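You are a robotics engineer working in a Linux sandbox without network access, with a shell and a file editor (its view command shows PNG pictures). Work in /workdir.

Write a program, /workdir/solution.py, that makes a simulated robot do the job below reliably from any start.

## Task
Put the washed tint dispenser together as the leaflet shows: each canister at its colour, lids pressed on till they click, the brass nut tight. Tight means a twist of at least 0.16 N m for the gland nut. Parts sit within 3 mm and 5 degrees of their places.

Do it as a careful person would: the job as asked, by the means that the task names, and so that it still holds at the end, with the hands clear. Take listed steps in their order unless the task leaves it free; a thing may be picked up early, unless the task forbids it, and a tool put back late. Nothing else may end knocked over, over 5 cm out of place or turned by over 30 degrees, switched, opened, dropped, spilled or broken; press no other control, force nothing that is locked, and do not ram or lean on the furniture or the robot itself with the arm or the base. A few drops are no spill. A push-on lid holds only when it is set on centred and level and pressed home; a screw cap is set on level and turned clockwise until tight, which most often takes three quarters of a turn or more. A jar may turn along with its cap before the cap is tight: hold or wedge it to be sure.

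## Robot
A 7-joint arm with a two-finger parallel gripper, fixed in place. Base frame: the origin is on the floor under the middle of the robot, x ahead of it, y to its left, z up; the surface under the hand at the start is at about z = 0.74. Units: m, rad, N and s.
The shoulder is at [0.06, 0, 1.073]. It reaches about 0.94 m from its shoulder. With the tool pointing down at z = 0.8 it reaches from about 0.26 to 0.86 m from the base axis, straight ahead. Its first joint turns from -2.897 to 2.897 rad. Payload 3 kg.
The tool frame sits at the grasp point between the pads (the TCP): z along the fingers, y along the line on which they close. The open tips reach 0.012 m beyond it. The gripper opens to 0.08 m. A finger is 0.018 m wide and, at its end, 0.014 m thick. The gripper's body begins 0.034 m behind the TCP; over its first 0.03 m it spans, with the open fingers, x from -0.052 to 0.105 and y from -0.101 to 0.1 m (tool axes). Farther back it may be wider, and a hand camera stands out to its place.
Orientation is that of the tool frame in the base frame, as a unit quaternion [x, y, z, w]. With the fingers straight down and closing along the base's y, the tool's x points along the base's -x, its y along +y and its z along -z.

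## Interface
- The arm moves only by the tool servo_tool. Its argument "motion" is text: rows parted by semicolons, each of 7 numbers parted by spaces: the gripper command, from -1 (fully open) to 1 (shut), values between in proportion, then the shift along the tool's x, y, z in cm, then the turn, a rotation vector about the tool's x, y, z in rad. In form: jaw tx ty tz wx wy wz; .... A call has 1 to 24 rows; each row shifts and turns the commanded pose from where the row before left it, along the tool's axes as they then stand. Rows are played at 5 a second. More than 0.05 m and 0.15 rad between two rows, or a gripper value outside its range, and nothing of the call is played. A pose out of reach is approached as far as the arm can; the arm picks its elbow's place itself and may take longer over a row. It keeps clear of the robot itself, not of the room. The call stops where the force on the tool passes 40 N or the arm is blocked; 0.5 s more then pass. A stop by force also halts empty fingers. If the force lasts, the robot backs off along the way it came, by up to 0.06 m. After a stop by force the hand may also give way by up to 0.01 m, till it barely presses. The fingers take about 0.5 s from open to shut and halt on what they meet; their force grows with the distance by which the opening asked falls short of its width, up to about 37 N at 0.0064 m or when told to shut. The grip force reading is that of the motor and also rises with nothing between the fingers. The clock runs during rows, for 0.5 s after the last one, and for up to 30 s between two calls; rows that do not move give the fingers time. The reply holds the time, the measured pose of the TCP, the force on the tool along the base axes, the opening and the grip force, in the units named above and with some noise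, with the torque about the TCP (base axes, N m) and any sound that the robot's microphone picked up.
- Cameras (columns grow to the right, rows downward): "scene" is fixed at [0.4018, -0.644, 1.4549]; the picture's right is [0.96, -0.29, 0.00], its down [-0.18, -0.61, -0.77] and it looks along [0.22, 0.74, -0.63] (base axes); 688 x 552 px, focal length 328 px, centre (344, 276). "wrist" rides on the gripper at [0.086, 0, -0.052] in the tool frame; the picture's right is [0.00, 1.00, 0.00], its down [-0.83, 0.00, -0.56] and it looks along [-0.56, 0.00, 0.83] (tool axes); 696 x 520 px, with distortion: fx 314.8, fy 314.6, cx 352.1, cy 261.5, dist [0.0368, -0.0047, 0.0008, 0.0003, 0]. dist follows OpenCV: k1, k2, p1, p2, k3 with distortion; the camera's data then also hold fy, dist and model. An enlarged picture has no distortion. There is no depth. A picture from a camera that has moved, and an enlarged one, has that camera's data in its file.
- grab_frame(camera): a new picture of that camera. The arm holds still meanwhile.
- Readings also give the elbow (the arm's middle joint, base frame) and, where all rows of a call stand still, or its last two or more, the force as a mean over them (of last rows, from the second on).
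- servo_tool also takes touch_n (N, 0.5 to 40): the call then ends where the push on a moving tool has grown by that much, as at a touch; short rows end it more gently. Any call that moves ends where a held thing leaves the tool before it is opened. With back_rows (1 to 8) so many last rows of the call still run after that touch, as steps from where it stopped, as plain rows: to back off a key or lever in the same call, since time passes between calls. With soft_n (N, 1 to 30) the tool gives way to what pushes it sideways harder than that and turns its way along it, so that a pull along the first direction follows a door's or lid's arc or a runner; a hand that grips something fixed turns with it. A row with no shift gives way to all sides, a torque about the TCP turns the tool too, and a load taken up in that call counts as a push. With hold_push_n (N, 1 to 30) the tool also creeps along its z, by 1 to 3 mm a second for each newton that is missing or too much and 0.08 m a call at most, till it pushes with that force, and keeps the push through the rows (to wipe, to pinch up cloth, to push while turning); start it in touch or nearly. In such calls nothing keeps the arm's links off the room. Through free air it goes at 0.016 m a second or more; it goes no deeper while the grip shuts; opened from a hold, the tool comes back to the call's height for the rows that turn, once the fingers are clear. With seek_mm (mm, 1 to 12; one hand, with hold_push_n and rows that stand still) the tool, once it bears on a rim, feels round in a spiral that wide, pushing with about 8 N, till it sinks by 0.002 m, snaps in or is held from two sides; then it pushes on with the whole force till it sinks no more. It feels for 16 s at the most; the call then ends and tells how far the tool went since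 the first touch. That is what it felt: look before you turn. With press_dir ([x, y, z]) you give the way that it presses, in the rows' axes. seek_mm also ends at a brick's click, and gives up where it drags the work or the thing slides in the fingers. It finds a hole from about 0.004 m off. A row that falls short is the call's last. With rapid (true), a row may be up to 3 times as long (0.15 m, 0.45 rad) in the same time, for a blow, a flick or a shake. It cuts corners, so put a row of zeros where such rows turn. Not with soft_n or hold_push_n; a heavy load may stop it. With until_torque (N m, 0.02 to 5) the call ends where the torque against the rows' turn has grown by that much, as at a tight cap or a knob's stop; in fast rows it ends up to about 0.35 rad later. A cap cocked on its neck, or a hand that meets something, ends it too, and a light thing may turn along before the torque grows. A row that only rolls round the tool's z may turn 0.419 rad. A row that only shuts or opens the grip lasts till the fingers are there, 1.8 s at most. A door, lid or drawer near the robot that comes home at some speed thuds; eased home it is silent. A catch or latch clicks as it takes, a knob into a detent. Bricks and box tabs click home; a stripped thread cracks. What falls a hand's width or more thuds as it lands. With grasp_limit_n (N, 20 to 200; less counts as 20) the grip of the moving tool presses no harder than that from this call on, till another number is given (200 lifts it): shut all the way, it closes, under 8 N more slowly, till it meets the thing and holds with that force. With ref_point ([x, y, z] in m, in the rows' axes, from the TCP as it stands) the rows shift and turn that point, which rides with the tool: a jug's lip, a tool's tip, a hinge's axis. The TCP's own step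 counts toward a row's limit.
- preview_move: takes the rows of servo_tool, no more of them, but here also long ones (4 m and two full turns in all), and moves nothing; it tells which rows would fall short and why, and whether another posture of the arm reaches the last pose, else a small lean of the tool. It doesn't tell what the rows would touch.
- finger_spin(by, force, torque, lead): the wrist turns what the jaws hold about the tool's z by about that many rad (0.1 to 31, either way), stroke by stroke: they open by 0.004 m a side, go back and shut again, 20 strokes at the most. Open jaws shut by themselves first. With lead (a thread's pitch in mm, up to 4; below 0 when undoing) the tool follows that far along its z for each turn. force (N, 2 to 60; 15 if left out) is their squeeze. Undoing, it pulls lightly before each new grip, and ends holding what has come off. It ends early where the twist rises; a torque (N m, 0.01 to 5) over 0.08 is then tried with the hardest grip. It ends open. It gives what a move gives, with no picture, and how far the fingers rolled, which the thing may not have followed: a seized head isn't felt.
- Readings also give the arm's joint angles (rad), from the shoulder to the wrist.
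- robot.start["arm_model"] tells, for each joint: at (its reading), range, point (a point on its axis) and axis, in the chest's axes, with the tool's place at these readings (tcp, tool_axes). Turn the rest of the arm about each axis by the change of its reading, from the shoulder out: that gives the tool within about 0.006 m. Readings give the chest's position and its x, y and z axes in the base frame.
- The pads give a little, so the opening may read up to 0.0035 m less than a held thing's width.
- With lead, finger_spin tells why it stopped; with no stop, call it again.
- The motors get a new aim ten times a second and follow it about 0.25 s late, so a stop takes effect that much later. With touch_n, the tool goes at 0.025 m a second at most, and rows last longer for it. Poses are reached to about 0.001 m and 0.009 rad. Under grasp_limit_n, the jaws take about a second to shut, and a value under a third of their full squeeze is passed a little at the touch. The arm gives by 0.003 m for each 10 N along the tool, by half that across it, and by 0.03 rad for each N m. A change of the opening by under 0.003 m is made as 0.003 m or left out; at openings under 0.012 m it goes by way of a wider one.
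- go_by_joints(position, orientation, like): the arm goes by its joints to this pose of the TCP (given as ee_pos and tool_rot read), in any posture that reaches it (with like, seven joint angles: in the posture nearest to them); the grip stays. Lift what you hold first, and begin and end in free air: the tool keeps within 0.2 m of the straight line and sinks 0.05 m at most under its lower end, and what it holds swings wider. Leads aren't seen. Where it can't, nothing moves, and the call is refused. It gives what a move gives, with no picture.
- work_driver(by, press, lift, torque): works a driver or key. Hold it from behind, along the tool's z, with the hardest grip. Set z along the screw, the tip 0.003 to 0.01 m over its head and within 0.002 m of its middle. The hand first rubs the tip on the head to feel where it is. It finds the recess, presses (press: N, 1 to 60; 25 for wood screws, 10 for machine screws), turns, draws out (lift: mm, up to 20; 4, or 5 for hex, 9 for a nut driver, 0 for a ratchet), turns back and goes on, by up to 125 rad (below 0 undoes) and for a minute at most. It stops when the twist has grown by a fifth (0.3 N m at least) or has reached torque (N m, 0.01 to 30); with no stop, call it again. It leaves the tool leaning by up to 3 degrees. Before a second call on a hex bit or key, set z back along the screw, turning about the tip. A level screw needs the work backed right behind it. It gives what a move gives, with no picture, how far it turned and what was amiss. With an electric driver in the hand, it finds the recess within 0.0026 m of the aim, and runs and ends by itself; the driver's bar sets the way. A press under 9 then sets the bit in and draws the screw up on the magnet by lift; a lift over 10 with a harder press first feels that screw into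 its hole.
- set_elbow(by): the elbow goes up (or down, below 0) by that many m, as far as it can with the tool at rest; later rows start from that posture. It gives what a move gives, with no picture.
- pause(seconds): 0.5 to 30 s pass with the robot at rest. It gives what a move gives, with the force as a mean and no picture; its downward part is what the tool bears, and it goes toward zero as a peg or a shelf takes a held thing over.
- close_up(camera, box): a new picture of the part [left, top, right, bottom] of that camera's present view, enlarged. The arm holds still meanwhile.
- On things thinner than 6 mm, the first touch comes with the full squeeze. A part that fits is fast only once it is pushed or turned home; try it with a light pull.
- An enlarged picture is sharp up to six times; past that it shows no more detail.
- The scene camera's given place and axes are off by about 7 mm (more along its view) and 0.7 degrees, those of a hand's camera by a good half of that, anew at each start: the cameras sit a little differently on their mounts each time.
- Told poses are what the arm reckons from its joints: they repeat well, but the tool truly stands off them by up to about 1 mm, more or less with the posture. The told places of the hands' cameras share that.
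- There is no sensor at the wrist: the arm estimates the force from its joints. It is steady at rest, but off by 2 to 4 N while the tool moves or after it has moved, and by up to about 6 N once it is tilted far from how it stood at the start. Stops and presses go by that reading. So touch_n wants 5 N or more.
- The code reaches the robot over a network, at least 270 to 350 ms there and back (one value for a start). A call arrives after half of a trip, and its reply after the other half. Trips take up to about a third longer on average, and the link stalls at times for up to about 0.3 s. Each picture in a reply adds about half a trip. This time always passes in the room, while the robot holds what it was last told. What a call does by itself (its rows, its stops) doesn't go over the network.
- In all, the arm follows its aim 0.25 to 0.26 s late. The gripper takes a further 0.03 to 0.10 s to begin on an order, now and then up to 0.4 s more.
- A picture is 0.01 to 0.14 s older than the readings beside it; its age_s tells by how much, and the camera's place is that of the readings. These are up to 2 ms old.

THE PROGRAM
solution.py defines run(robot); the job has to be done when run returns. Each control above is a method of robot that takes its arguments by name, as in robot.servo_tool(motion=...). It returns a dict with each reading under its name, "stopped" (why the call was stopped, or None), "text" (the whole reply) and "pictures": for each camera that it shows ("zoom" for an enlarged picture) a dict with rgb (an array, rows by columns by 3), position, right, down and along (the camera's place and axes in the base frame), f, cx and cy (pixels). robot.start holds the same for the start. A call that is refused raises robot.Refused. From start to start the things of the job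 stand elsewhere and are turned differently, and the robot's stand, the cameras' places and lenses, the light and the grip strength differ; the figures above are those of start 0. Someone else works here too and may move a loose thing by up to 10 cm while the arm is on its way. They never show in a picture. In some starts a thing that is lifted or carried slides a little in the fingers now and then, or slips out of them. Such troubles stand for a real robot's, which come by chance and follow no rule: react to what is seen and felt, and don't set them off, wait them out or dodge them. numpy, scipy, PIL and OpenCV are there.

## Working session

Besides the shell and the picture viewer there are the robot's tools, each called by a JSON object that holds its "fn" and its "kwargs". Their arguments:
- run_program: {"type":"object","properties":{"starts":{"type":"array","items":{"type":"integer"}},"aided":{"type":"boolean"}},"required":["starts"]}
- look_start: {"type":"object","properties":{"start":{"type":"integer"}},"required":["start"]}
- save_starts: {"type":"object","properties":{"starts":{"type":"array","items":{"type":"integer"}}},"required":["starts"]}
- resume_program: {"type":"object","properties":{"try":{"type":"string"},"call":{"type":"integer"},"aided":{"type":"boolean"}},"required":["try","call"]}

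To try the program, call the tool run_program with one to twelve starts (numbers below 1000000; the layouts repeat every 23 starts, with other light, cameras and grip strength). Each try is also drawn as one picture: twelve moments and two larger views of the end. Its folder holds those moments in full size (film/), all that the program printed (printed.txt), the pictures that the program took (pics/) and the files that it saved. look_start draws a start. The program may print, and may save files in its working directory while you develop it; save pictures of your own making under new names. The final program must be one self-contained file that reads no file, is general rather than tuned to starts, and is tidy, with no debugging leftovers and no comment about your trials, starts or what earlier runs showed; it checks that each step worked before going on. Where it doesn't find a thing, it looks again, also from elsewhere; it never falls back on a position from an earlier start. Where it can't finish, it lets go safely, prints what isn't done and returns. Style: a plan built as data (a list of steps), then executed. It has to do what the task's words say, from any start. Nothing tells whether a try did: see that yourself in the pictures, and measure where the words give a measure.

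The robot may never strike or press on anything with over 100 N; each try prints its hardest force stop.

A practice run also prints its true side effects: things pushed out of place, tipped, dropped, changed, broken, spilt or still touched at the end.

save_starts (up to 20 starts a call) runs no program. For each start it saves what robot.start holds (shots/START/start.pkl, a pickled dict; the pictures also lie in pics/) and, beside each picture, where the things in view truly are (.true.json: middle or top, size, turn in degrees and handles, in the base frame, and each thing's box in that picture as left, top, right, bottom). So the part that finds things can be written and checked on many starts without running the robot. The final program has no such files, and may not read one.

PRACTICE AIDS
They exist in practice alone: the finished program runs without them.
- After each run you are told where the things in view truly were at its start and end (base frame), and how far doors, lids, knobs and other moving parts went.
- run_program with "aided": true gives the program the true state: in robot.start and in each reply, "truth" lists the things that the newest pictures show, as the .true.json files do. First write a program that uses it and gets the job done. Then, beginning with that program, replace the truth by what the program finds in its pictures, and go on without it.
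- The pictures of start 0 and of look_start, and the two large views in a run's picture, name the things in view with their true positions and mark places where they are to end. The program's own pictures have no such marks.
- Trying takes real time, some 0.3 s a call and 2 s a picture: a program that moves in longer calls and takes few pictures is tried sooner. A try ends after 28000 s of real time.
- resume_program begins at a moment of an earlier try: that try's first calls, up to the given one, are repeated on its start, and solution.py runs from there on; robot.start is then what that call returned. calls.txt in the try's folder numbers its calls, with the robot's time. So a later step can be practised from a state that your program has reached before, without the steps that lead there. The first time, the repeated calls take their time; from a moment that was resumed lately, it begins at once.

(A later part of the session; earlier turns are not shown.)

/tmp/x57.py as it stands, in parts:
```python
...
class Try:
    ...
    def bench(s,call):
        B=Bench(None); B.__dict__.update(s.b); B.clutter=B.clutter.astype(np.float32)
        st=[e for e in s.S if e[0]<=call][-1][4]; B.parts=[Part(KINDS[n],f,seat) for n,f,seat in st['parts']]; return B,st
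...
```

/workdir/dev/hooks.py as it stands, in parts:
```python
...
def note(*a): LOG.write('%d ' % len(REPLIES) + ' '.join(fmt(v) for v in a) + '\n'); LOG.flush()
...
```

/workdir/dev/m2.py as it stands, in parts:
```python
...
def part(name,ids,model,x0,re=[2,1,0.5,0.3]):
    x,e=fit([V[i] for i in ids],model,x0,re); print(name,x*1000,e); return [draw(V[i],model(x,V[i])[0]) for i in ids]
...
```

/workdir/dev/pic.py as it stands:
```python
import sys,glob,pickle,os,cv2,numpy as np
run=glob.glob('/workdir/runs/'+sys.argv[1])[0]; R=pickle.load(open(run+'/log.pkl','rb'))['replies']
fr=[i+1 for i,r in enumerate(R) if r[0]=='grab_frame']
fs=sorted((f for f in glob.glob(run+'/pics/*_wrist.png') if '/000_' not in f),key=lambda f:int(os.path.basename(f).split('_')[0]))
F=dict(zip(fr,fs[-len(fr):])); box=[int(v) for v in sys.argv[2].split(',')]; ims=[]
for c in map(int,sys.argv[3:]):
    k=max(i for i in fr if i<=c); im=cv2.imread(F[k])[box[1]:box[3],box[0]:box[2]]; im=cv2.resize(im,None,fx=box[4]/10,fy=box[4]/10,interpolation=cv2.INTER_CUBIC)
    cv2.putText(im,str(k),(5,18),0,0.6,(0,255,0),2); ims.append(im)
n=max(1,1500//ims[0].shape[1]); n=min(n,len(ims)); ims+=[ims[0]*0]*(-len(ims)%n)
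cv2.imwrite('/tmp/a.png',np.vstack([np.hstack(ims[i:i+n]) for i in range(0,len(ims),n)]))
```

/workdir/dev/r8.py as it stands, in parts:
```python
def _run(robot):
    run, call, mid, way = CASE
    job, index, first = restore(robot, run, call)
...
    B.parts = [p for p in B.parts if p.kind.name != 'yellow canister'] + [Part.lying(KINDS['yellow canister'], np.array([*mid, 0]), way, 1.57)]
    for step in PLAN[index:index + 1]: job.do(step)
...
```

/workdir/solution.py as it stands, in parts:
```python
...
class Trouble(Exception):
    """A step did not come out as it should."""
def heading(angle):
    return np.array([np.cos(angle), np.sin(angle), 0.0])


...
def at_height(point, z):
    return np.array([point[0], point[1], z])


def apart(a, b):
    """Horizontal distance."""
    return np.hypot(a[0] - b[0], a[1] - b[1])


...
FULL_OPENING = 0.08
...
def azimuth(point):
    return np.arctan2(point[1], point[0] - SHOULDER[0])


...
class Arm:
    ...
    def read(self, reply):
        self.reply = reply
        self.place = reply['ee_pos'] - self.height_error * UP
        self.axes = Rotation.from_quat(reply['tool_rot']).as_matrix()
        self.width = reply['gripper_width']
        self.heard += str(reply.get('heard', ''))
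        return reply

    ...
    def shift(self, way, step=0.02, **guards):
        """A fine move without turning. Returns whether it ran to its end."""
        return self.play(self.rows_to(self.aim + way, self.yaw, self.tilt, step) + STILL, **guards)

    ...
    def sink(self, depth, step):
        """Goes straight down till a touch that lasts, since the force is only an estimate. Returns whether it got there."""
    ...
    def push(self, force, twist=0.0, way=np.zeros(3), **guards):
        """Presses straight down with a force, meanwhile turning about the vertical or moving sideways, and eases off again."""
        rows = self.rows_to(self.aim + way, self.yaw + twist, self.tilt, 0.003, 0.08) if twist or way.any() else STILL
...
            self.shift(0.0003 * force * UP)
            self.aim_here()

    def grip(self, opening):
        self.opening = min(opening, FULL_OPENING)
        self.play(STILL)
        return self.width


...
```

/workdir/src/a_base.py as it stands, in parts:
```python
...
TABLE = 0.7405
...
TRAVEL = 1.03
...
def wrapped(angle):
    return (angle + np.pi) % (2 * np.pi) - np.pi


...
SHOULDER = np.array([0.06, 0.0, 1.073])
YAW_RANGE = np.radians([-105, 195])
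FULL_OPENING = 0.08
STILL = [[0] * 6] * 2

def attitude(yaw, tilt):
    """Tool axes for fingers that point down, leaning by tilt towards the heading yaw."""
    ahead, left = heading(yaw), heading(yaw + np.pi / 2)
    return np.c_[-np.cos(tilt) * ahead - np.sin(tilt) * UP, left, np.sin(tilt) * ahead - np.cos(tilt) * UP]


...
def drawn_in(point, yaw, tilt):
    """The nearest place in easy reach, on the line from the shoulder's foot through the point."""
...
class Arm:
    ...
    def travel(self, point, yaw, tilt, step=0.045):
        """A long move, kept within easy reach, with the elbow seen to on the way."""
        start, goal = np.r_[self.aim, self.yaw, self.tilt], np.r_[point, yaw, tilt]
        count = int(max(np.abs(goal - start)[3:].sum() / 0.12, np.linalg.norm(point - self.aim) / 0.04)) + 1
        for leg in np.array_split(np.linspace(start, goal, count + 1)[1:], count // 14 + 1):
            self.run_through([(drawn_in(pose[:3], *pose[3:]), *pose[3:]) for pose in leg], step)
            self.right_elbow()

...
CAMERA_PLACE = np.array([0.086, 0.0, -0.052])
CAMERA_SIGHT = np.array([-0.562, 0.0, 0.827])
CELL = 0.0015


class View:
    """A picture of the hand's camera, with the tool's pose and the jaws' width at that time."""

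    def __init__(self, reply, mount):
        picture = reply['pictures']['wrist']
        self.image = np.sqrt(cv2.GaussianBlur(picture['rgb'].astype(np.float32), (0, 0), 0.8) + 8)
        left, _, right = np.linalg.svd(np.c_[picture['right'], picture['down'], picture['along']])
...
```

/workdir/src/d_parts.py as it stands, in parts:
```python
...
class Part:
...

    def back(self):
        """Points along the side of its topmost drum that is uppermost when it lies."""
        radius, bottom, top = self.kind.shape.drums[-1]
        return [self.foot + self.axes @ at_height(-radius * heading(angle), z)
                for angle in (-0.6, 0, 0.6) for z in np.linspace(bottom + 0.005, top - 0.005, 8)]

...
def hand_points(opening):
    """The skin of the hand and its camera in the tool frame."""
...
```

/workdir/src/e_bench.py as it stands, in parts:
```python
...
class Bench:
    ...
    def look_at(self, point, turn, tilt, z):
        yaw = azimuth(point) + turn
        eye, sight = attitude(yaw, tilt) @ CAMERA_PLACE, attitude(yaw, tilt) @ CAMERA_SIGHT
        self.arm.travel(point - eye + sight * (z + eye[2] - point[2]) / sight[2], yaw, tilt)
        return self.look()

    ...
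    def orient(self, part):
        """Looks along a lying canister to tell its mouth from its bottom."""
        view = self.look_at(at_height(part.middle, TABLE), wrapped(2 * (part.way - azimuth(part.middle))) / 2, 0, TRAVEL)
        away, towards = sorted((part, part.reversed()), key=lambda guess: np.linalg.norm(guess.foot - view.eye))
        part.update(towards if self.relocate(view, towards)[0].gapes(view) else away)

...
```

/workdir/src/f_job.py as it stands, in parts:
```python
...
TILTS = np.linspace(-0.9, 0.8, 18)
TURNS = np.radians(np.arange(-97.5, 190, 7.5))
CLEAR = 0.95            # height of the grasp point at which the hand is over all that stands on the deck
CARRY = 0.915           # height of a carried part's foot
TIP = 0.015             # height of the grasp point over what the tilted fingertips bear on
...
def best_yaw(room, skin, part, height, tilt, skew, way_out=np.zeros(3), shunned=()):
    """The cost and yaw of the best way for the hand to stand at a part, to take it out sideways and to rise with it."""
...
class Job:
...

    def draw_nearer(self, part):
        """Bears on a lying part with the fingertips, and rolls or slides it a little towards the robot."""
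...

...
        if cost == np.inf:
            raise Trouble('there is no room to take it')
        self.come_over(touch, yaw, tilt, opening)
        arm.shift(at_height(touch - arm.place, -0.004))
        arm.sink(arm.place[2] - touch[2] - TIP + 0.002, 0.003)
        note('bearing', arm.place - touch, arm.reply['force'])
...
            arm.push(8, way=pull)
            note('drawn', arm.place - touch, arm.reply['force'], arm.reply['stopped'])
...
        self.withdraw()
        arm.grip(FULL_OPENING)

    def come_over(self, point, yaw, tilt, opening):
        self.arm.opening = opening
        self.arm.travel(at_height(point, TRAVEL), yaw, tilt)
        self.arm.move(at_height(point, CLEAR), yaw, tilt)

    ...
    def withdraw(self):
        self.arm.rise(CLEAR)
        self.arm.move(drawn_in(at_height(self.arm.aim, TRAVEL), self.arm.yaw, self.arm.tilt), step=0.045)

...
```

View /tmp/a.png

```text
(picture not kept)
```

```bash
cd /workdir; python - <<'EOF'
f='src/f_job.py'; s=open(f).read()
i=s.index("    def draw_nearer(self, part):"); j=s.index("    def come_over(")
s=s[:i]+'''    def draw_nearer(self, part):
        """Bears on a lying part with the fingertips, and rolls or slides it a little towards the robot."""
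        def ways(touch):
            behind = (part.middle - touch) @ across
            pull = inward * min(0.04, (2 * behind + 0.012) / (across @ inward))    # any farther, and it would spring back
            for tilt in np.arange(-1, 1.01, 0.1) if part.on_side and behind > -0.002 else ():
                cost, yaw = best_yaw(room, hand_points(opening), Part(part.kind, touch), TIP, tilt, 0, pull)
                yield cost + 0.25 * tilt ** 2 + 10 * apart(touch, part.middle) - 30 * pull @ inward, yaw, tilt, touch, pull

        arm, room, opening = self.arm, self.bench.room(part), part.kind.width / 4
        inward = -heading(azimuth(part.middle))
        across = max(heading(part.way + np.pi / 2), heading(part.way - np.pi / 2), key=inward.dot)
        cost, yaw, tilt, touch, pull = min(chain(*map(ways, part.back())), key=lambda way: way[0], default=(np.inf,) * 5)
        note('draw', cost, yaw, tilt, touch, pull, part.middle, part.way)
        if cost == np.inf:
            raise Trouble('there is no room to take it')
        self.come_over(touch, yaw, tilt, opening)
        arm.shift(at_height(touch - arm.place, -0.004))
        arm.sink(arm.place[2] - touch[2] - TIP + 0.002, 0.003)
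        note('bearing', arm.place - touch, arm.reply['force'])
        if arm.place[2] - touch[2] < TIP + 0.006:
            arm.push(8, way=pull)
            note('drawn', arm.place - touch, arm.reply['force'], arm.reply['stopped'])
            part.foot = part.foot + pull - across * (pull @ across) / 2
        self.withdraw()
        arm.grip(FULL_OPENING)

'''+s[j:]
open(f,'w').write(s)
g='src/d_parts.py'; s=open(g).read()
s=s.replace("def back(self, angles=(-0.6, 0, 0.6)):","def back(self):").replace("for angle in angles for z in","for angle in (-0.6, 0, 0.6) for z in"); open(g,'w').write(s)
EOF
cp /tmp/clutter_*.pkl dev/; sed -i "s|    job.target = None; job.hold = None; B = job.bench|    job.target = None; job.hold = None; B = job.bench; B.clutter = pickle.load(open('/workdir/dev/clutter_%s.pkl' % run, 'rb'))|" dev/r8.py
(cat src/*.py dev/hooks.py dev/resume.py dev/r8.py; echo "CASE=('060_start69',717,(0.4447,0.786),2.38)") > solution.py; python -m py_compile solution.py; cat dev/r8.py
```

```text
def _run(robot):
    run, call, mid, way = CASE
    job, index, first = restore(robot, run, call)
    job.target = None; job.hold = None; B = job.bench; B.clutter = pickle.load(open('/workdir/dev/clutter_%s.pkl' % run, 'rb'))
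    B.parts = [p for p in B.parts if p.kind.name != 'yellow canister'] + [Part.lying(KINDS['yellow canister'], np.array([*mid, 0]), way, 1.57)]
    for step in PLAN[index:index + 1]: job.do(step)
ATTEMPTS = 3
```

{"fn": "resume_program", "kwargs": {"try": "060_start69", "call": 717}}

```text
start 69: the program ran to its end; ended at 2099 s after 449 calls; force stops 0; side effects: none; picture: runs/063_start69/film.png
truly, at the start (base frame, m): red tint canister middle [0.372, 0.68, 0.777], turned -136.0 degrees; stirring paddle middle [0.534, 0.246, 0.794], turned -114.0 degrees; yellow tint canister middle [0.526, 0.726, 0.777], turned -59.0 degrees; stirring paddle middle [0.607, 0.174, 0.794], turned 129.0 degrees; blue tint canister middle [0.459, 0.591, 0.777], turned -51.0 degrees; stirring paddle middle [0.624, 0.392, 0.794], turned 119.0 degrees; pump plunger middle [0.797, 0.285, 0.801], turned -48.0 degrees; canister lid middle [0.324, 0.446, 0.746], turned -103.0 degrees; canister lid middle [0.469, 0.309, 0.746], turned 113.0 degrees; canister lid middle [0.506, 0.423, 0.746], turned 40.0 degrees; gland nut middle [0.466, 0.48, 0.747], turned -33.0 degrees; short post middle [0.237, 0.668, 0.783], turned -45.0 degrees; short post middle [0.279, 0.711, 0.783], turned -45.0 degrees; long post middle [0.322, 0.753, 0.811], turned -45.0 degrees; post holder middle [0.301, 0.732, 0.75], turned -45.0 degrees; long post middle [0.364, 0.795, 0.811], turned -45.0 degrees
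truly, at the end (base frame, m): red tint canister middle [0.567, 0.584, 0.822], turned -153.0 degrees; stirring paddle middle [0.534, 0.246, 0.794], turned -114.0 degrees; yellow tint canister middle [0.413, 0.233, 0.766], turned -160.0 degrees; stirring paddle middle [0.607, 0.174, 0.794], turned 129.0 degrees; blue tint canister middle [0.459, 0.591, 0.777], turned -51.0 degrees; stirring paddle middle [0.624, 0.392, 0.794], turned 119.0 degrees; pump plunger middle [0.797, 0.285, 0.801], turned -48.0 degrees; canister lid middle [0.324, 0.446, 0.746], turned -103.0 degrees; canister lid middle [0.469, 0.309, 0.746], turned 113.0 degrees; canister lid middle [0.506, 0.423, 0.746], turned 40.0 degrees; gland nut middle [0.466, 0.48, 0.747], turned -33.0 degrees; short post middle [0.238, 0.67, 0.783], turned -42.0 degrees; short post middle [0.278, 0.714, 0.783], turned -42.0 degrees; long post middle [0.318, 0.759, 0.811], turned -42.0 degrees; post holder middle [0.298, 0.737, 0.75], turned -42.0 degrees
yellow canister (yellow seat): it slipped out of the fingers
yellow canister (yellow seat): it is no longer where it was
yellow canister (yellow seat): it slipped out of the fingers
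Traceback (most recent call last):
  File "solution.py", line 1589, in run
    try: _run(Spy(robot))
         ~~~~^^^^^^^^^^^^
  File "solution.py", line 1625, in _run
    for step in PLAN[index:index + 1]: job.do(step)
                                       ~~~~~~^^^^^^
  File "solution.py", line 1505, in do
    raise Trouble('it failed again and again')
<run_path>.Trouble: it failed again and again
```

```bash
cd /workdir; grep -v "gapes\|sits\|stray" runs/063_start69/log.txt | cut -c1-170 | head -70
```

```text
0 ===== yellow canister yellow
8 move yellow canister [444.5 785.1 765.2] 2.387 1.557 inf 0.0000 0.0000 0.0000
8 draw -0.829 1.628 0.900 [457.8 792.0 785.8] [-17.6 -35.9 -0.0] [444.5 785.1 765.2] 2.387
15 bearing [0.4 -0.6 17.9] [-1.0, -0.4, 3.3]
17 drawn [-17.6 -35.5 17.1] [-1.5, 1.1, 4.0] None
89 move yellow canister [418.8 758.4 763.5] 2.402 1.544 0.904 -0.300 0.500 0.0130
93 locate 0.886 [-1.8 0.4 2.3] -0.0275 1.595
98 locate 0.973 [-0.3 0.4 0.5] -0.0000 1.576
101 gripped 0.0490 <-1.0 -4.0 -13.8 t2.007>
107 set down [374.4 353.7 765.5] 2.344 1.570 [-0.3 2.0 -1.8] [-2.5, 2.8, 2.5] [0.742, 0.464, 0.007, 2.367, 1.281, 0.506, -2.501]
178 move yellow canister [376.7 362.8 764.1] 2.052 1.563 0.192 0 -0.700 0.0620
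183 locate 0.875 [-0.2 -0.2 -0.2] -0.0055 1.565
188 locate 0.913 [0.3 0.5 0.8] -0.0030 1.569
191 gripped 0.0493 <0.8 1.1 -62.4 t0.870>
194 watch 0.0493 <1.0 -0.4 -62.6 t0.866> 0.783 [0.78, 0.76, 0.54, 0.46, 0.45, 0.23]
200 TROUBLE it slipped out of the fingers [339.6 316.6 856.6]
209 ===== yellow canister yellow
274 move yellow canister [300.0 265.5 762.2] 7.190 1.571 0.179 0 -0.700 0.0620
278 locate 0.895 [-0.4 -1.0 1.3] 0.0034 1.567
283 locate 0.899 [0.1 0.3 0.7] -0.0052 1.571
286 gripped 0.0490 <-0.1 0.0 -62.0 t0.872>
289 watch 0.0490 <0.5 -0.6 -62.5 t0.881> 0.851 [0.85, 0.87, 0.69, 0.33, 0.2, 0.21]
297 set down [339.0 318.4 778.0] 0.0000 0.0000 [0.1 0.8 -0.8] [-1.2, 0.8, -1.0] [0.585, 0.332, 0.026, 2.538, 1.496, 0.86, -2.791]
367 move yellow canister [338.8 316.6 778.0] 0.0000 3.142 0.302 3.142 0.600 0.0130
373 locate 0.684 [0.6 -0.1 0.0] 0.0000 3.142
377 locate 0.257 [0.8 -2.1 0.0] 0.0000 3.142
377 TROUBLE it is no longer where it was [338.9 317.4 839.7]
385 ===== yellow canister yellow
391 move yellow canister [298.8 348.8 778.0] 0.0000 3.142 0.312 3.142 0.600 0.0130
397 locate 0.563 [1.3 0.9 0.0] 0.0000 3.142
401 locate 0.680 [-1.2 0.1 0.0] 0.0000 3.142
404 gripped 0.0500 <-0.0 0.3 -13.4 t-2.544>
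415 set down [374.2 212.3 765.5] 2.094 1.570 [0.4 -0.9 -0.2] [-1.1, -0.1, 0.4] [0.412, 0.504, -0.204, 2.443, 1.201, 1.133, 0.183]
427 move yellow canister [376.7 212.3 763.9] 2.082 1.597 0.619 0 -0.800 0.0620
432 locate 0.877 [0.1 -0.4 -0.5] 0.0091 1.586
437 locate 0.847 [0.2 0.7 0.2] -0.0037 1.571
440 gripped 0.0493 <0.7 -0.3 -61.8 t0.769>
443 watch 0.0493 <1.1 -0.3 -62.0 t0.759> 0.924 [0.92, 0.92, 0.58, 0.43, 0.23, 0.22]
449 HEARD thud
449 TROUBLE it slipped out of the fingers [374.7 352.8 933.3]
```

```bash
cd /workdir; grep "gapes yellow" runs/063_start69/log.txt | tr '\n' ';'; python dev/pic.py 063_start69 198,110,498,410,12 89 178 274 283 289 300 427 373
```

```text
8 gapes yellow canister 1.550 0.148;89 gapes yellow canister 1.556 0.0944;178 gapes yellow canister 1.558 0.0458;274 gapes yellow canister 1.565 0.286;305 gapes yellow canister 0.0000 -0.249;311 gapes yellow canister 3.142 -0.0414;315 gapes yellow canister 3.142 -0.0686;367 gapes yellow canister 0.0000 -0.210;367 gapes yellow canister 3.142 -0.213;385 gapes yellow canister 3.142 -0.155;388 gapes yellow canister 0.0000 -0.124;388 gapes yellow canister 3.142 -0.150;388 gapes yellow canister 3.142 -0.149;391 gapes yellow canister 3.142 -0.182;391 gapes yellow canister 3.142 -0.167;427 gapes yellow canister 1.553 0.119;
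```

View /tmp/a.png

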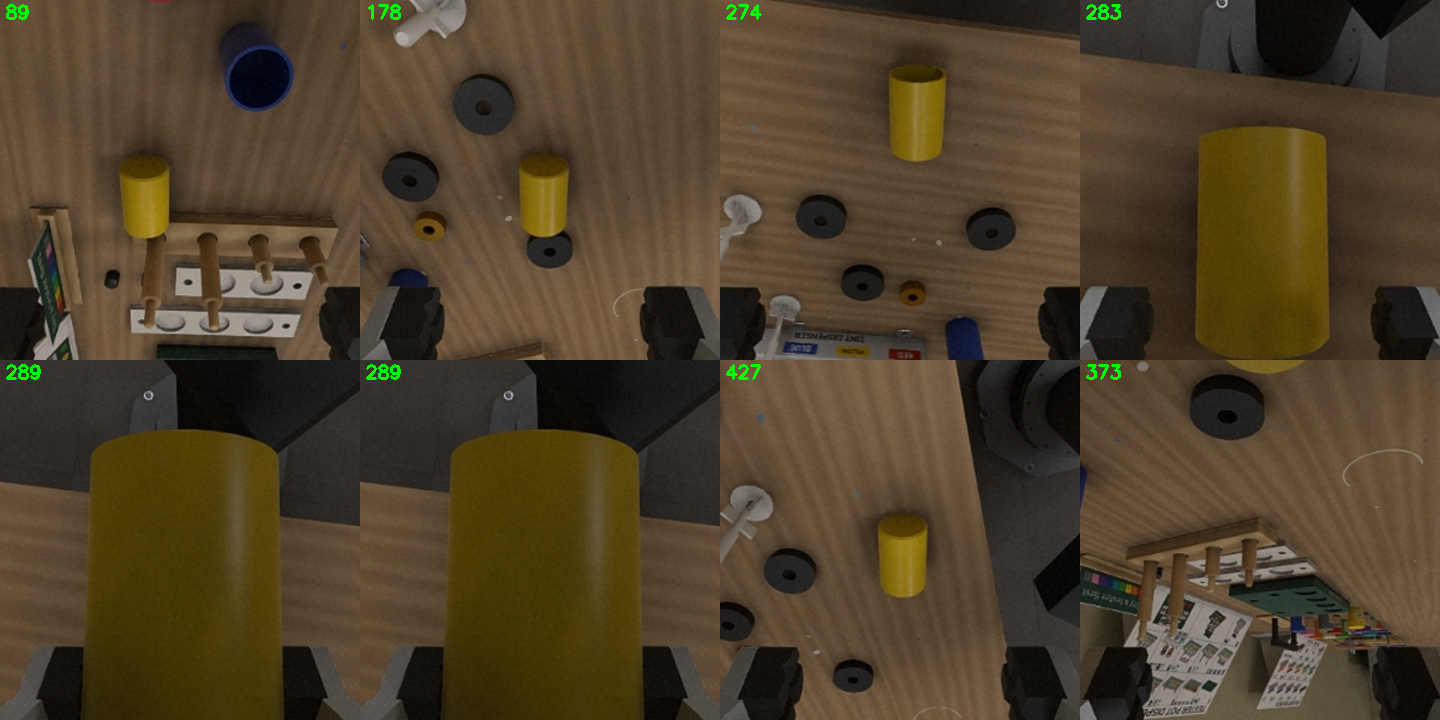

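```bash
cd /workdir; python - <<'EOF'
def rep(p,a,b):
    s=open(p).read(); assert s.count(a)==1,a; open(p,'w').write(s.replace(a,b))
a='src/a_base.py'; e='src/e_bench.py'; f='src/f_job.py'
rep(a,'''CELL = 0.0015

''','''CELL = 0.0015


def vantage(point, yaw, tilt, z):
    """The place at a height from which the hand's camera looks straight at a point."""
    eye, sight = attitude(yaw, tilt) @ CAMERA_PLACE, attitude(yaw, tilt) @ CAMERA_SIGHT
    return point - eye + sight * (z + eye[2] - point[2]) / sight[2]

''')
rep(a,"FULL_OPENING = 0.08\n","TURNS = np.radians(np.arange(-97.5, 190, 7.5))\nFULL_OPENING = 0.08\n")
rep(f,"TURNS = np.radians(np.arange(-97.5, 190, 7.5))\n","")
rep(e,'''        eye, sight = attitude(yaw, tilt) @ CAMERA_PLACE, attitude(yaw, tilt) @ CAMERA_SIGHT
        self.arm.travel(point - eye + sight * (z + eye[2] - point[2]) / sight[2], yaw, tilt)
''','''        self.arm.travel(vantage(point, yaw, tilt, z), yaw, tilt)
''')
rep(e,'''        view = self.look_at(at_height(part.middle, TABLE), wrapped(2 * (part.way - azimuth(part.middle))) / 2, 0, TRAVEL)
''','''        def slant(turn):
            yaw = azimuth(spot) + turn
            eye = drawn_in(vantage(spot, yaw, 0, TRAVEL), yaw, 0) + attitude(yaw, 0) @ CAMERA_PLACE
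            return abs((eye - spot) @ heading(part.way)) - 0.01 * abs(turn)

        spot = at_height(part.middle, TABLE)
        view = self.look_at(spot, max(TURNS[4:-4], key=slant), 0, TRAVEL)
''')
EOF
cat > dev/t58.py <<'EOF'
for r in (0.26,0.3,0.36,0.45,0.6,0.75,0.9):
    out=[]
    for w in np.radians(np.arange(0,180,22.5)):
        spot=at_height(SHOULDER+r*heading(0.3),TABLE); way=0.3+w
        def eye(turn):
            yaw=azimuth(spot)+turn; return drawn_in(vantage(spot,yaw,0,TRAVEL),yaw,0)+attitude(yaw,0)@CAMERA_PLACE
        def slant(turn): return abs((eye(turn)-spot)@heading(way))-0.01*abs(turn)
        try:
            t=max(TURNS[4:-4],key=slant); ax=attitude(azimuth(spot)+t,0); d=(spot-eye(t)); d/=np.linalg.norm(d)
            out.append('%4.0f %.2f %2.0f'%(np.degrees(t),abs((eye(t)-spot)@heading(way)),np.degrees(np.arccos(d@ax@CAMERA_SIGHT))))
        except Trouble: out.append('TROUBLE')
    print(r,' | '.join(out))
EOF
sh dev/go.sh 58; (cat src/*.py dev/hooks.py dev/resume.py dev/r8.py; echo "ATTEMPTS=6; CASE=('057_start26',206,(0.512,0.790),1.42)") > solution.py; python -m py_compile solution.py
```

```text
0.26  158 0.21  1 |   45 0.15 16 |   53 0.21 13 |   60 0.25 11 |  -68 0.25  8 |  -60 0.25 11 |  135 0.23  1 |  158 0.23  1
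0.3  158 0.21  1 |   45 0.16 12 |   53 0.21  9 |   60 0.24  6 |   90 0.23  1 |  -60 0.24  6 |  135 0.23  1 |  158 0.23  1
0.36  158 0.21  1 |   45 0.19  4 |   53 0.23  1 |   68 0.23  1 |   90 0.23  1 |  -68 0.23  1 |  -53 0.23  1 |  158 0.23  1
0.45    0 0.23  1 |   22 0.23  1 |   45 0.23  1 |   68 0.23  1 |   90 0.23  1 |  -68 0.23  1 |  -45 0.23  1 |  -22 0.23  1
0.6    0 0.23  1 |   22 0.23  1 |   45 0.23  1 |   68 0.23  1 |   90 0.23  1 |  -68 0.23  1 |  -45 0.23  1 |  -22 0.23  1
0.75    0 0.23  1 |   22 0.23  1 |   45 0.23  1 |   68 0.23  1 |   90 0.23  1 |  -68 0.23  1 |  -45 0.23  1 |  -22 0.23  1
0.9    0 0.23  1 |   38 0.25  3 |   60 0.27  9 |   75 0.25 14 |   82 0.21 17 |  -68 0.25 12 |  -60 0.27  9 |  -38 0.25  3
```

```bash
cd /workdir; ls; cat build.sh; wc -l src/*.py; cat src/a_base.py
```

```text
__pycache__
build.sh
dev
pics
runs
shots
solution.py
src
start0
#!/bin/sh
cd /workdir
if [ "$1" = final ]; then cat src/*.py | grep -v '^ *note(' > solution.py; else cat src/*.py dev/hooks.py > solution.py; fi
python -m py_compile solution.py && wc -l solution.py
  339 src/a_base.py
  153 src/b_fit.py
   58 src/c_stereo.py
  250 src/d_parts.py
  273 src/e_bench.py
  486 src/f_job.py
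 1559 total
"""Assembles the tint dispenser: canisters, paddles, lids, plunger and gland nut.

The hand's camera surveys the table, and models of the round parts are fitted to the edges in its pictures.
PLAN, at the end, lists the steps; each is a row of actions that raise Trouble where they do not come out right,
upon which the hand gets clear, looks again and takes the step up anew.
All lengths are in metres and all places in the base frame, unless a name says otherwise.
"""
from dataclasses import dataclass, replace
from functools import cache
from itertools import chain, product

import cv2
import numpy as np
from scipy.ndimage import gaussian_filter
from scipy.optimize import least_squares
from scipy.spatial.transform import Rotation

UP = np.array([0.0, 0.0, 1.0])
TABLE = 0.7405
DECK = TABLE + 0.045
TRAVEL = 1.03


class Trouble(Exception):
    """A step did not come out as it should."""


def heading(angle):
    return np.array([np.cos(angle), np.sin(angle), 0.0])


def circle(radius):
    return radius * np.array([heading(angle) for angle in np.arange(0, 2 * np.pi, 0.2)])


def wrapped(angle):
    return (angle + np.pi) % (2 * np.pi) - np.pi


def at_height(point, z):
    return np.array([point[0], point[1], z])


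def apart(a, b):
    """Horizontal distance."""
    return np.hypot(a[0] - b[0], a[1] - b[1])


# ---------------------------------------------------------------- the arm

SHOULDER = np.array([0.06, 0.0, 1.073])
YAW_RANGE = np.radians([-105, 195])
TURNS = np.radians(np.arange(-97.5, 190, 7.5))
FULL_OPENING = 0.08
STILL = [[0] * 6] * 2


def attitude(yaw, tilt):
    """Tool axes for fingers that point down, leaning by tilt towards the heading yaw."""
    ahead, left = heading(yaw), heading(yaw + np.pi / 2)
    return np.c_[-np.cos(tilt) * ahead - np.sin(tilt) * UP, left, np.sin(tilt) * ahead - np.cos(tilt) * UP]


def azimuth(point):
    return np.arctan2(point[1], point[0] - SHOULDER[0])


def wrist_of(point, along):
    """The middle of the last joint, and the wrist centre, which stands off its axis towards the shoulder."""
    flange = point - 0.207 * along
    inward = np.cross(along, np.cross(SHOULDER - flange, along))
    return flange, flange + 0.088 * inward / np.linalg.norm(inward)


def in_reach(point, yaw, tilt, nearest=0.27, farthest=0.712):
    flange, wrist = wrist_of(point, attitude(yaw, tilt)[:, 2])
    return (nearest < np.linalg.norm(wrist - SHOULDER) < farthest and apart(flange, SHOULDER) > nearest + 0.02
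            and YAW_RANGE[0] < yaw - azimuth(point) < YAW_RANGE[1])


def wrist_allows(point, yaw, tilt):
    """Whether the wrist stays bent the usual way and its last joint in range, with the elbow up."""
    _, left, along = attitude(yaw, tilt).T
    flange, wrist = wrist_of(point, along)
    span, out = np.linalg.norm(wrist - SHOULDER), heading(azimuth(flange))
    slant = np.arccos((SHOULDER - wrist)[2] / span) - np.arccos((0.393 ** 2 + span ** 2 - 0.326 ** 2) / (2 * 0.393 * span)) - 0.21
    hinge = np.cross(np.sin(slant) * out - np.cos(slant) * UP, along)
    turn = yaw - azimuth(point)
    roll = turn + wrapped(np.arctan2(np.cross(left, hinge) @ along, left @ hinge) - turn)
    return slant > np.arctan2(along @ out, -along[2]) - 0.1 and YAW_RANGE[0] < roll < YAW_RANGE[1]


def yaw_at(point, way):
    """A heading as a yaw, counted round the way that the wrist can turn at a point."""
    middle = azimuth(point) + YAW_RANGE.mean()
    return middle + wrapped(way - middle)


def drawn_in(point, yaw, tilt):
    """The nearest place in easy reach, on the line from the shoulder's foot through the point."""
    way = heading(azimuth(point))
    for shift in sorted(np.arange(-0.5, 0.3, 0.004), key=abs):
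        if in_reach(point + shift * way, yaw, tilt, farthest=0.7):
            return point + shift * way
    raise Trouble('a pose is out of reach')


class Arm:
    """Turns poses into rows, and keeps track of the commanded pose that the rows build on."""

    def __init__(self, robot):
        self.robot = robot
        self.opening, self.heard = FULL_OPENING, ''
        self.height_error = 0.0    # by how much the told poses are too high
        self.read(robot.start)
        self.aim_here()

    def read(self, reply):
        self.reply = reply
        self.place = reply['ee_pos'] - self.height_error * UP
        self.axes = Rotation.from_quat(reply['tool_rot']).as_matrix()
        self.width = reply['gripper_width']
        self.heard += str(reply.get('heard', ''))
        return reply

    def aim_here(self):
        self.aim, self.aim_axes = self.place.copy(), self.axes.copy()
        self.yaw = yaw_at(self.place, np.arctan2(-self.axes[0, 1], self.axes[1, 1]))
        self.tilt = np.arcsin(-self.axes[2, 0])

    def play(self, rows, **guards):
        """Returns whether the rows ran to their end."""
        jaw = 1 - 2 * self.opening / FULL_OPENING
        for first in range(0, len(rows), 24):
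            motion = '; '.join(' '.join(f'{v:.5f}' for v in (jaw, *row)) for row in rows[first:first + 24])
            try:
                reply = self.read(self.robot.servo_tool(motion=motion, **guards))
            except self.robot.Refused as refusal:
                self.aim_here()
                raise Trouble(f'a move was refused: {refusal}') from refusal
            if reply['stopped'] or any(key.startswith('out of reach') for key in reply):
                self.aim_here()
                if 'left the tool' in str(reply['stopped']):
                    raise Trouble('it slipped out of the fingers')
                return False
        return True

    def rows_to(self, point, yaw, tilt, step, turn=0.13):
        swing = abs(yaw - self.yaw) + abs(tilt - self.tilt)
        count = int(max(np.linalg.norm(point - self.aim) / step, swing / turn)) + 1
        rows, shift = [], (point - self.aim) / count
        for share in np.arange(1, count + 1) / count:
            axes = attitude(self.yaw + share * (yaw - self.yaw), self.tilt + share * (tilt - self.tilt))
            rows.append([*(100 * shift @ self.aim_axes), *Rotation.from_matrix(self.aim_axes.T @ axes).as_rotvec()])
            self.aim_axes = axes
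        self.aim, self.yaw, self.tilt = np.array(point), yaw, tilt
        return rows

    def run_through(self, poses, step):
        """Moves through free air, and takes its bearings anew where the commanded pose has crept off the reckoned one."""
        if not self.play([row for pose in poses for row in self.rows_to(*pose, step)]):
            raise Trouble(self.reply['stopped'] or 'a pose is out of reach')
        if np.linalg.norm(self.place - self.aim) > 0.0015 or abs(self.axes - self.aim_axes).max() > 0.012:
            self.aim_here()

    def move(self, point, yaw=None, tilt=None, step=0.025):
        self.run_through([(point, self.yaw if yaw is None else yaw, self.tilt if tilt is None else tilt)], step)

    def rise(self, z):
        self.move(at_height(self.aim, max(z, self.aim[2])))

    def shift(self, way, step=0.02, **guards):
        """A fine move without turning. Returns whether it ran to its end."""
        return self.play(self.rows_to(self.aim + way, self.yaw, self.tilt, step) + STILL, **guards)

    def right_elbow(self):
        """Brings the elbow back over the line from shoulder to hand, for it wanders sideways on long moves."""
        joints = np.array(self.reply['joint angles'])
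        if abs(joints[2]) < 0.35:
            return
        model, goal = self.robot.start['arm_model'], Rotation.from_matrix(self.aim_axes)

        def miss(angles):
            place, axes = np.array(model['tcp']), Rotation.from_matrix(np.transpose(model['tool_axes']))
            for angle, point, axis in zip((angles - model['at'])[::-1], model['point'][::-1], model['axis'][::-1]):
                turn = Rotation.from_rotvec(angle * np.array(axis))
                place, axes = point + turn.apply(place - point), turn * axes
            return np.r_[place + self.reply['chest position'] - self.aim, (axes * goal.inv()).as_rotvec(), angles[2]]

        seed = [azimuth(self.aim), joints[1], 0, joints[3], 0, joints[5], azimuth(self.aim) - self.yaw]
        try:
            self.read(self.robot.go_by_joints(position=(self.aim + self.height_error * UP).tolist(),
                                              orientation=goal.as_quat().tolist(), like=least_squares(miss, seed).x.tolist()))
        except self.robot.Refused:
            self.read(self.robot.set_elbow(by=0.3))

    def travel(self, point, yaw, tilt, step=0.045):
        """A long move, kept within easy reach, with the elbow seen to on the way."""
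        start, goal = np.r_[self.aim, self.yaw, self.tilt], np.r_[point, yaw, tilt]
        count = int(max(np.abs(goal - start)[3:].sum() / 0.12, np.linalg.norm(point - self.aim) / 0.04)) + 1
        for leg in np.array_split(np.linspace(start, goal, count + 1)[1:], count // 14 + 1):
            self.run_through([(drawn_in(pose[:3], *pose[3:]), *pose[3:]) for pose in leg], step)
            self.right_elbow()

    def sink(self, depth, step):
        """Goes straight down till a touch that lasts, since the force is only an estimate. Returns whether it got there."""
        goal = self.aim - depth * UP
        for _ in range(4):
            before = self.place[2]
            if self.shift(goal - self.aim, step, touch_n=6):
                return True
            if before - self.place[2] < 0.0015:
                break
        return False

    def push(self, force, twist=0.0, way=np.zeros(3), **guards):
        """Presses straight down with a force, meanwhile turning about the vertical or moving sideways, and eases off again."""
        rows = self.rows_to(self.aim + way, self.yaw + twist, self.tilt, 0.003, 0.08) if twist or way.any() else STILL
        if self.play(rows + STILL, hold_push_n=force, press_dir=(-UP @ self.aim_axes).tolist(), **guards):
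            self.shift(0.0003 * force * UP)
            self.aim_here()

    def grip(self, opening):
        self.opening = min(opening, FULL_OPENING)
        self.play(STILL)
        return self.width


# ---------------------------------------------------------------- pictures

CAMERA_PLACE = np.array([0.086, 0.0, -0.052])
CAMERA_SIGHT = np.array([-0.562, 0.0, 0.827])
CELL = 0.0015


def vantage(point, yaw, tilt, z):
    """The place at a height from which the hand's camera looks straight at a point."""
    eye, sight = attitude(yaw, tilt) @ CAMERA_PLACE, attitude(yaw, tilt) @ CAMERA_SIGHT
    return point - eye + sight * (z + eye[2] - point[2]) / sight[2]


class View:
    """A picture of the hand's camera, with the tool's pose and the jaws' width at that time."""

    def __init__(self, reply, mount):
        picture = reply['pictures']['wrist']
        self.image = np.sqrt(cv2.GaussianBlur(picture['rgb'].astype(np.float32), (0, 0), 0.8) + 8)
        left, _, right = np.linalg.svd(np.c_[picture['right'], picture['down'], picture['along']])
        self.told_axes, self.told_eye = left @ right, np.array(picture['position'])
        self.focal = np.array([picture['f'], picture.get('fy', picture['f'])])
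        self.centre = np.array([picture['cx'], picture['cy']]) - 0.5
        self.size = np.array(self.image.shape[1::-1])
        self.distortion = picture.get('dist', [0] * 5)
        self.told_tool, self.tool_axes = np.array(reply['ee_pos']), Rotation.from_quat(reply['tool_rot']).as_matrix()
        self.width, self.held = reply['gripper_width'], []
        self.remount(mount)

    def remount(self, mount):
        """Sets how the camera sits off its told pose: a shift and a turn in its own axes, and the arm's height error."""
        self.tool = self.told_tool - mount[6] * UP
        self.eye = self.told_eye + self.told_axes @ mount[:3] - mount[6] * UP
        self.axes = self.told_axes @ Rotation.from_rotvec(mount[3:6]).as_matrix()

    def project(self, points):
        local = (points - self.eye) @ self.axes
        depth = np.maximum(local[..., 2], 1e-3)
        x, y = np.clip(local[..., 0] / depth, -2, 2), np.clip(local[..., 1] / depth, -2, 2)
        k1, k2, p1, p2, k3 = self.distortion
        rr = x * x + y * y
        gain = 1 + rr * (k1 + rr * (k2 + rr * k3))
        bent = [x * gain + 2 * p1 * x * y + p2 * (rr + 2 * x * x), y * gain + p1 * (rr + 2 * y * y) + 2 * p2 * x * y]
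        return np.stack(bent, -1) * self.focal + self.centre

    def sample(self, pixels):
        pixels = pixels.astype(np.float32)
        return cv2.remap(self.image, pixels[..., 0], pixels[..., 1], cv2.INTER_LINEAR, borderMode=cv2.BORDER_REPLICATE)

    def colour(self, points):
        return np.median(self.sample(self.project(np.array([points])))[0], 0) ** 2 - 5

    def tint(self, points):
        """Red and blue against green on a plain face, as logarithms."""
        red, green, blue = np.log(self.colour(points))
        return np.array([red - green, blue - green])

    def inside(self, pixels):
        return ((pixels > 2) & (pixels < self.size - 3)).all(-1)


def grid(middle, half, z):
    steps = np.arange(-half, half, CELL)
    x, y = np.meshgrid(middle[0] + steps, middle[1] + steps, indexing='ij')
    return np.stack([x, y, np.full_like(x, z)], -1)


def ring_kernel(radius, width=0.7):
    half = int(radius / CELL + 3 * width) + 1
    x, y = np.mgrid[-half:half + 1, -half:half + 1]
    weight = np.exp(-0.5 * ((np.hypot(x, y) - radius / CELL) / width) ** 2)
    return weight / weight.sum(), np.exp(2j * np.arctan2(y, x))


def edge_grain(view, points):
    """The edges on a level grid, as complex numbers with twice the angle of their normals; and the colours there."""
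    pixels = view.project(points)
    flat = view.sample(pixels)
    slope = (cv2.Scharr(flat, -1, 0, 1) + 1j * cv2.Scharr(flat, -1, 1, 0)) / 32
    return (slope ** 2).sum(2) / ((abs(slope) ** 2).sum(2) + 0.15 ** 2) * view.inside(pixels), flat


def roundness(view, points, radii):
    """For each point of a level grid, how well edges trace circles of these radii round it (1 at best)."""
    grain, flat = edge_grain(view, points)
    score = 0
    for radius in radii:
        weight, direction = ring_kernel(radius)
        score = score + sum(cv2.filter2D(part(grain).copy(), -1, weight * part(direction)) for part in (np.real, np.imag))
    return score / len(radii), flat


HUES = {'red': (0.82, -0.41, -0.41), 'yellow': (0.49, 0.32, -0.81), 'blue': (-0.61, -0.16, 0.77)}
RING_ALONG = {'red': 0.075, 'yellow': 0.0, 'blue': -0.075}


def spot_dispenser(view, middle, half):
    """The best row of three coloured rings in a view: score (3 at best), middle ring's place, heading."""
    points = grid(middle, half, 0.8)
    score, flat = roundness(view, points, (0.0256, 0.030))
    tone = np.log(flat)
    contrast = cv2.filter2D(tone, -1, ring_kernel(0.028)[0]) - cv2.filter2D(tone, -1, ring_kernel(0.008, 3)[0])
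    rings = {colour: cv2.dilate(score.clip(0, 1) * (contrast @ hue / 0.2).clip(0, 1), np.ones((3, 3)))
             for colour, hue in HUES.items()}
    found = []
    for angle in np.radians(np.arange(0, 360, 2)):
        total = sum(np.roll(rings[colour], np.rint(-along / CELL * heading(angle)[:2]).astype(int), (0, 1))
                    for colour, along in RING_ALONG.items())
        cell = np.unravel_index(total.argmax(), total.shape)
        found.append((total[cell], points[cell], angle))
    return max(found, key=lambda entry: entry[0])
```

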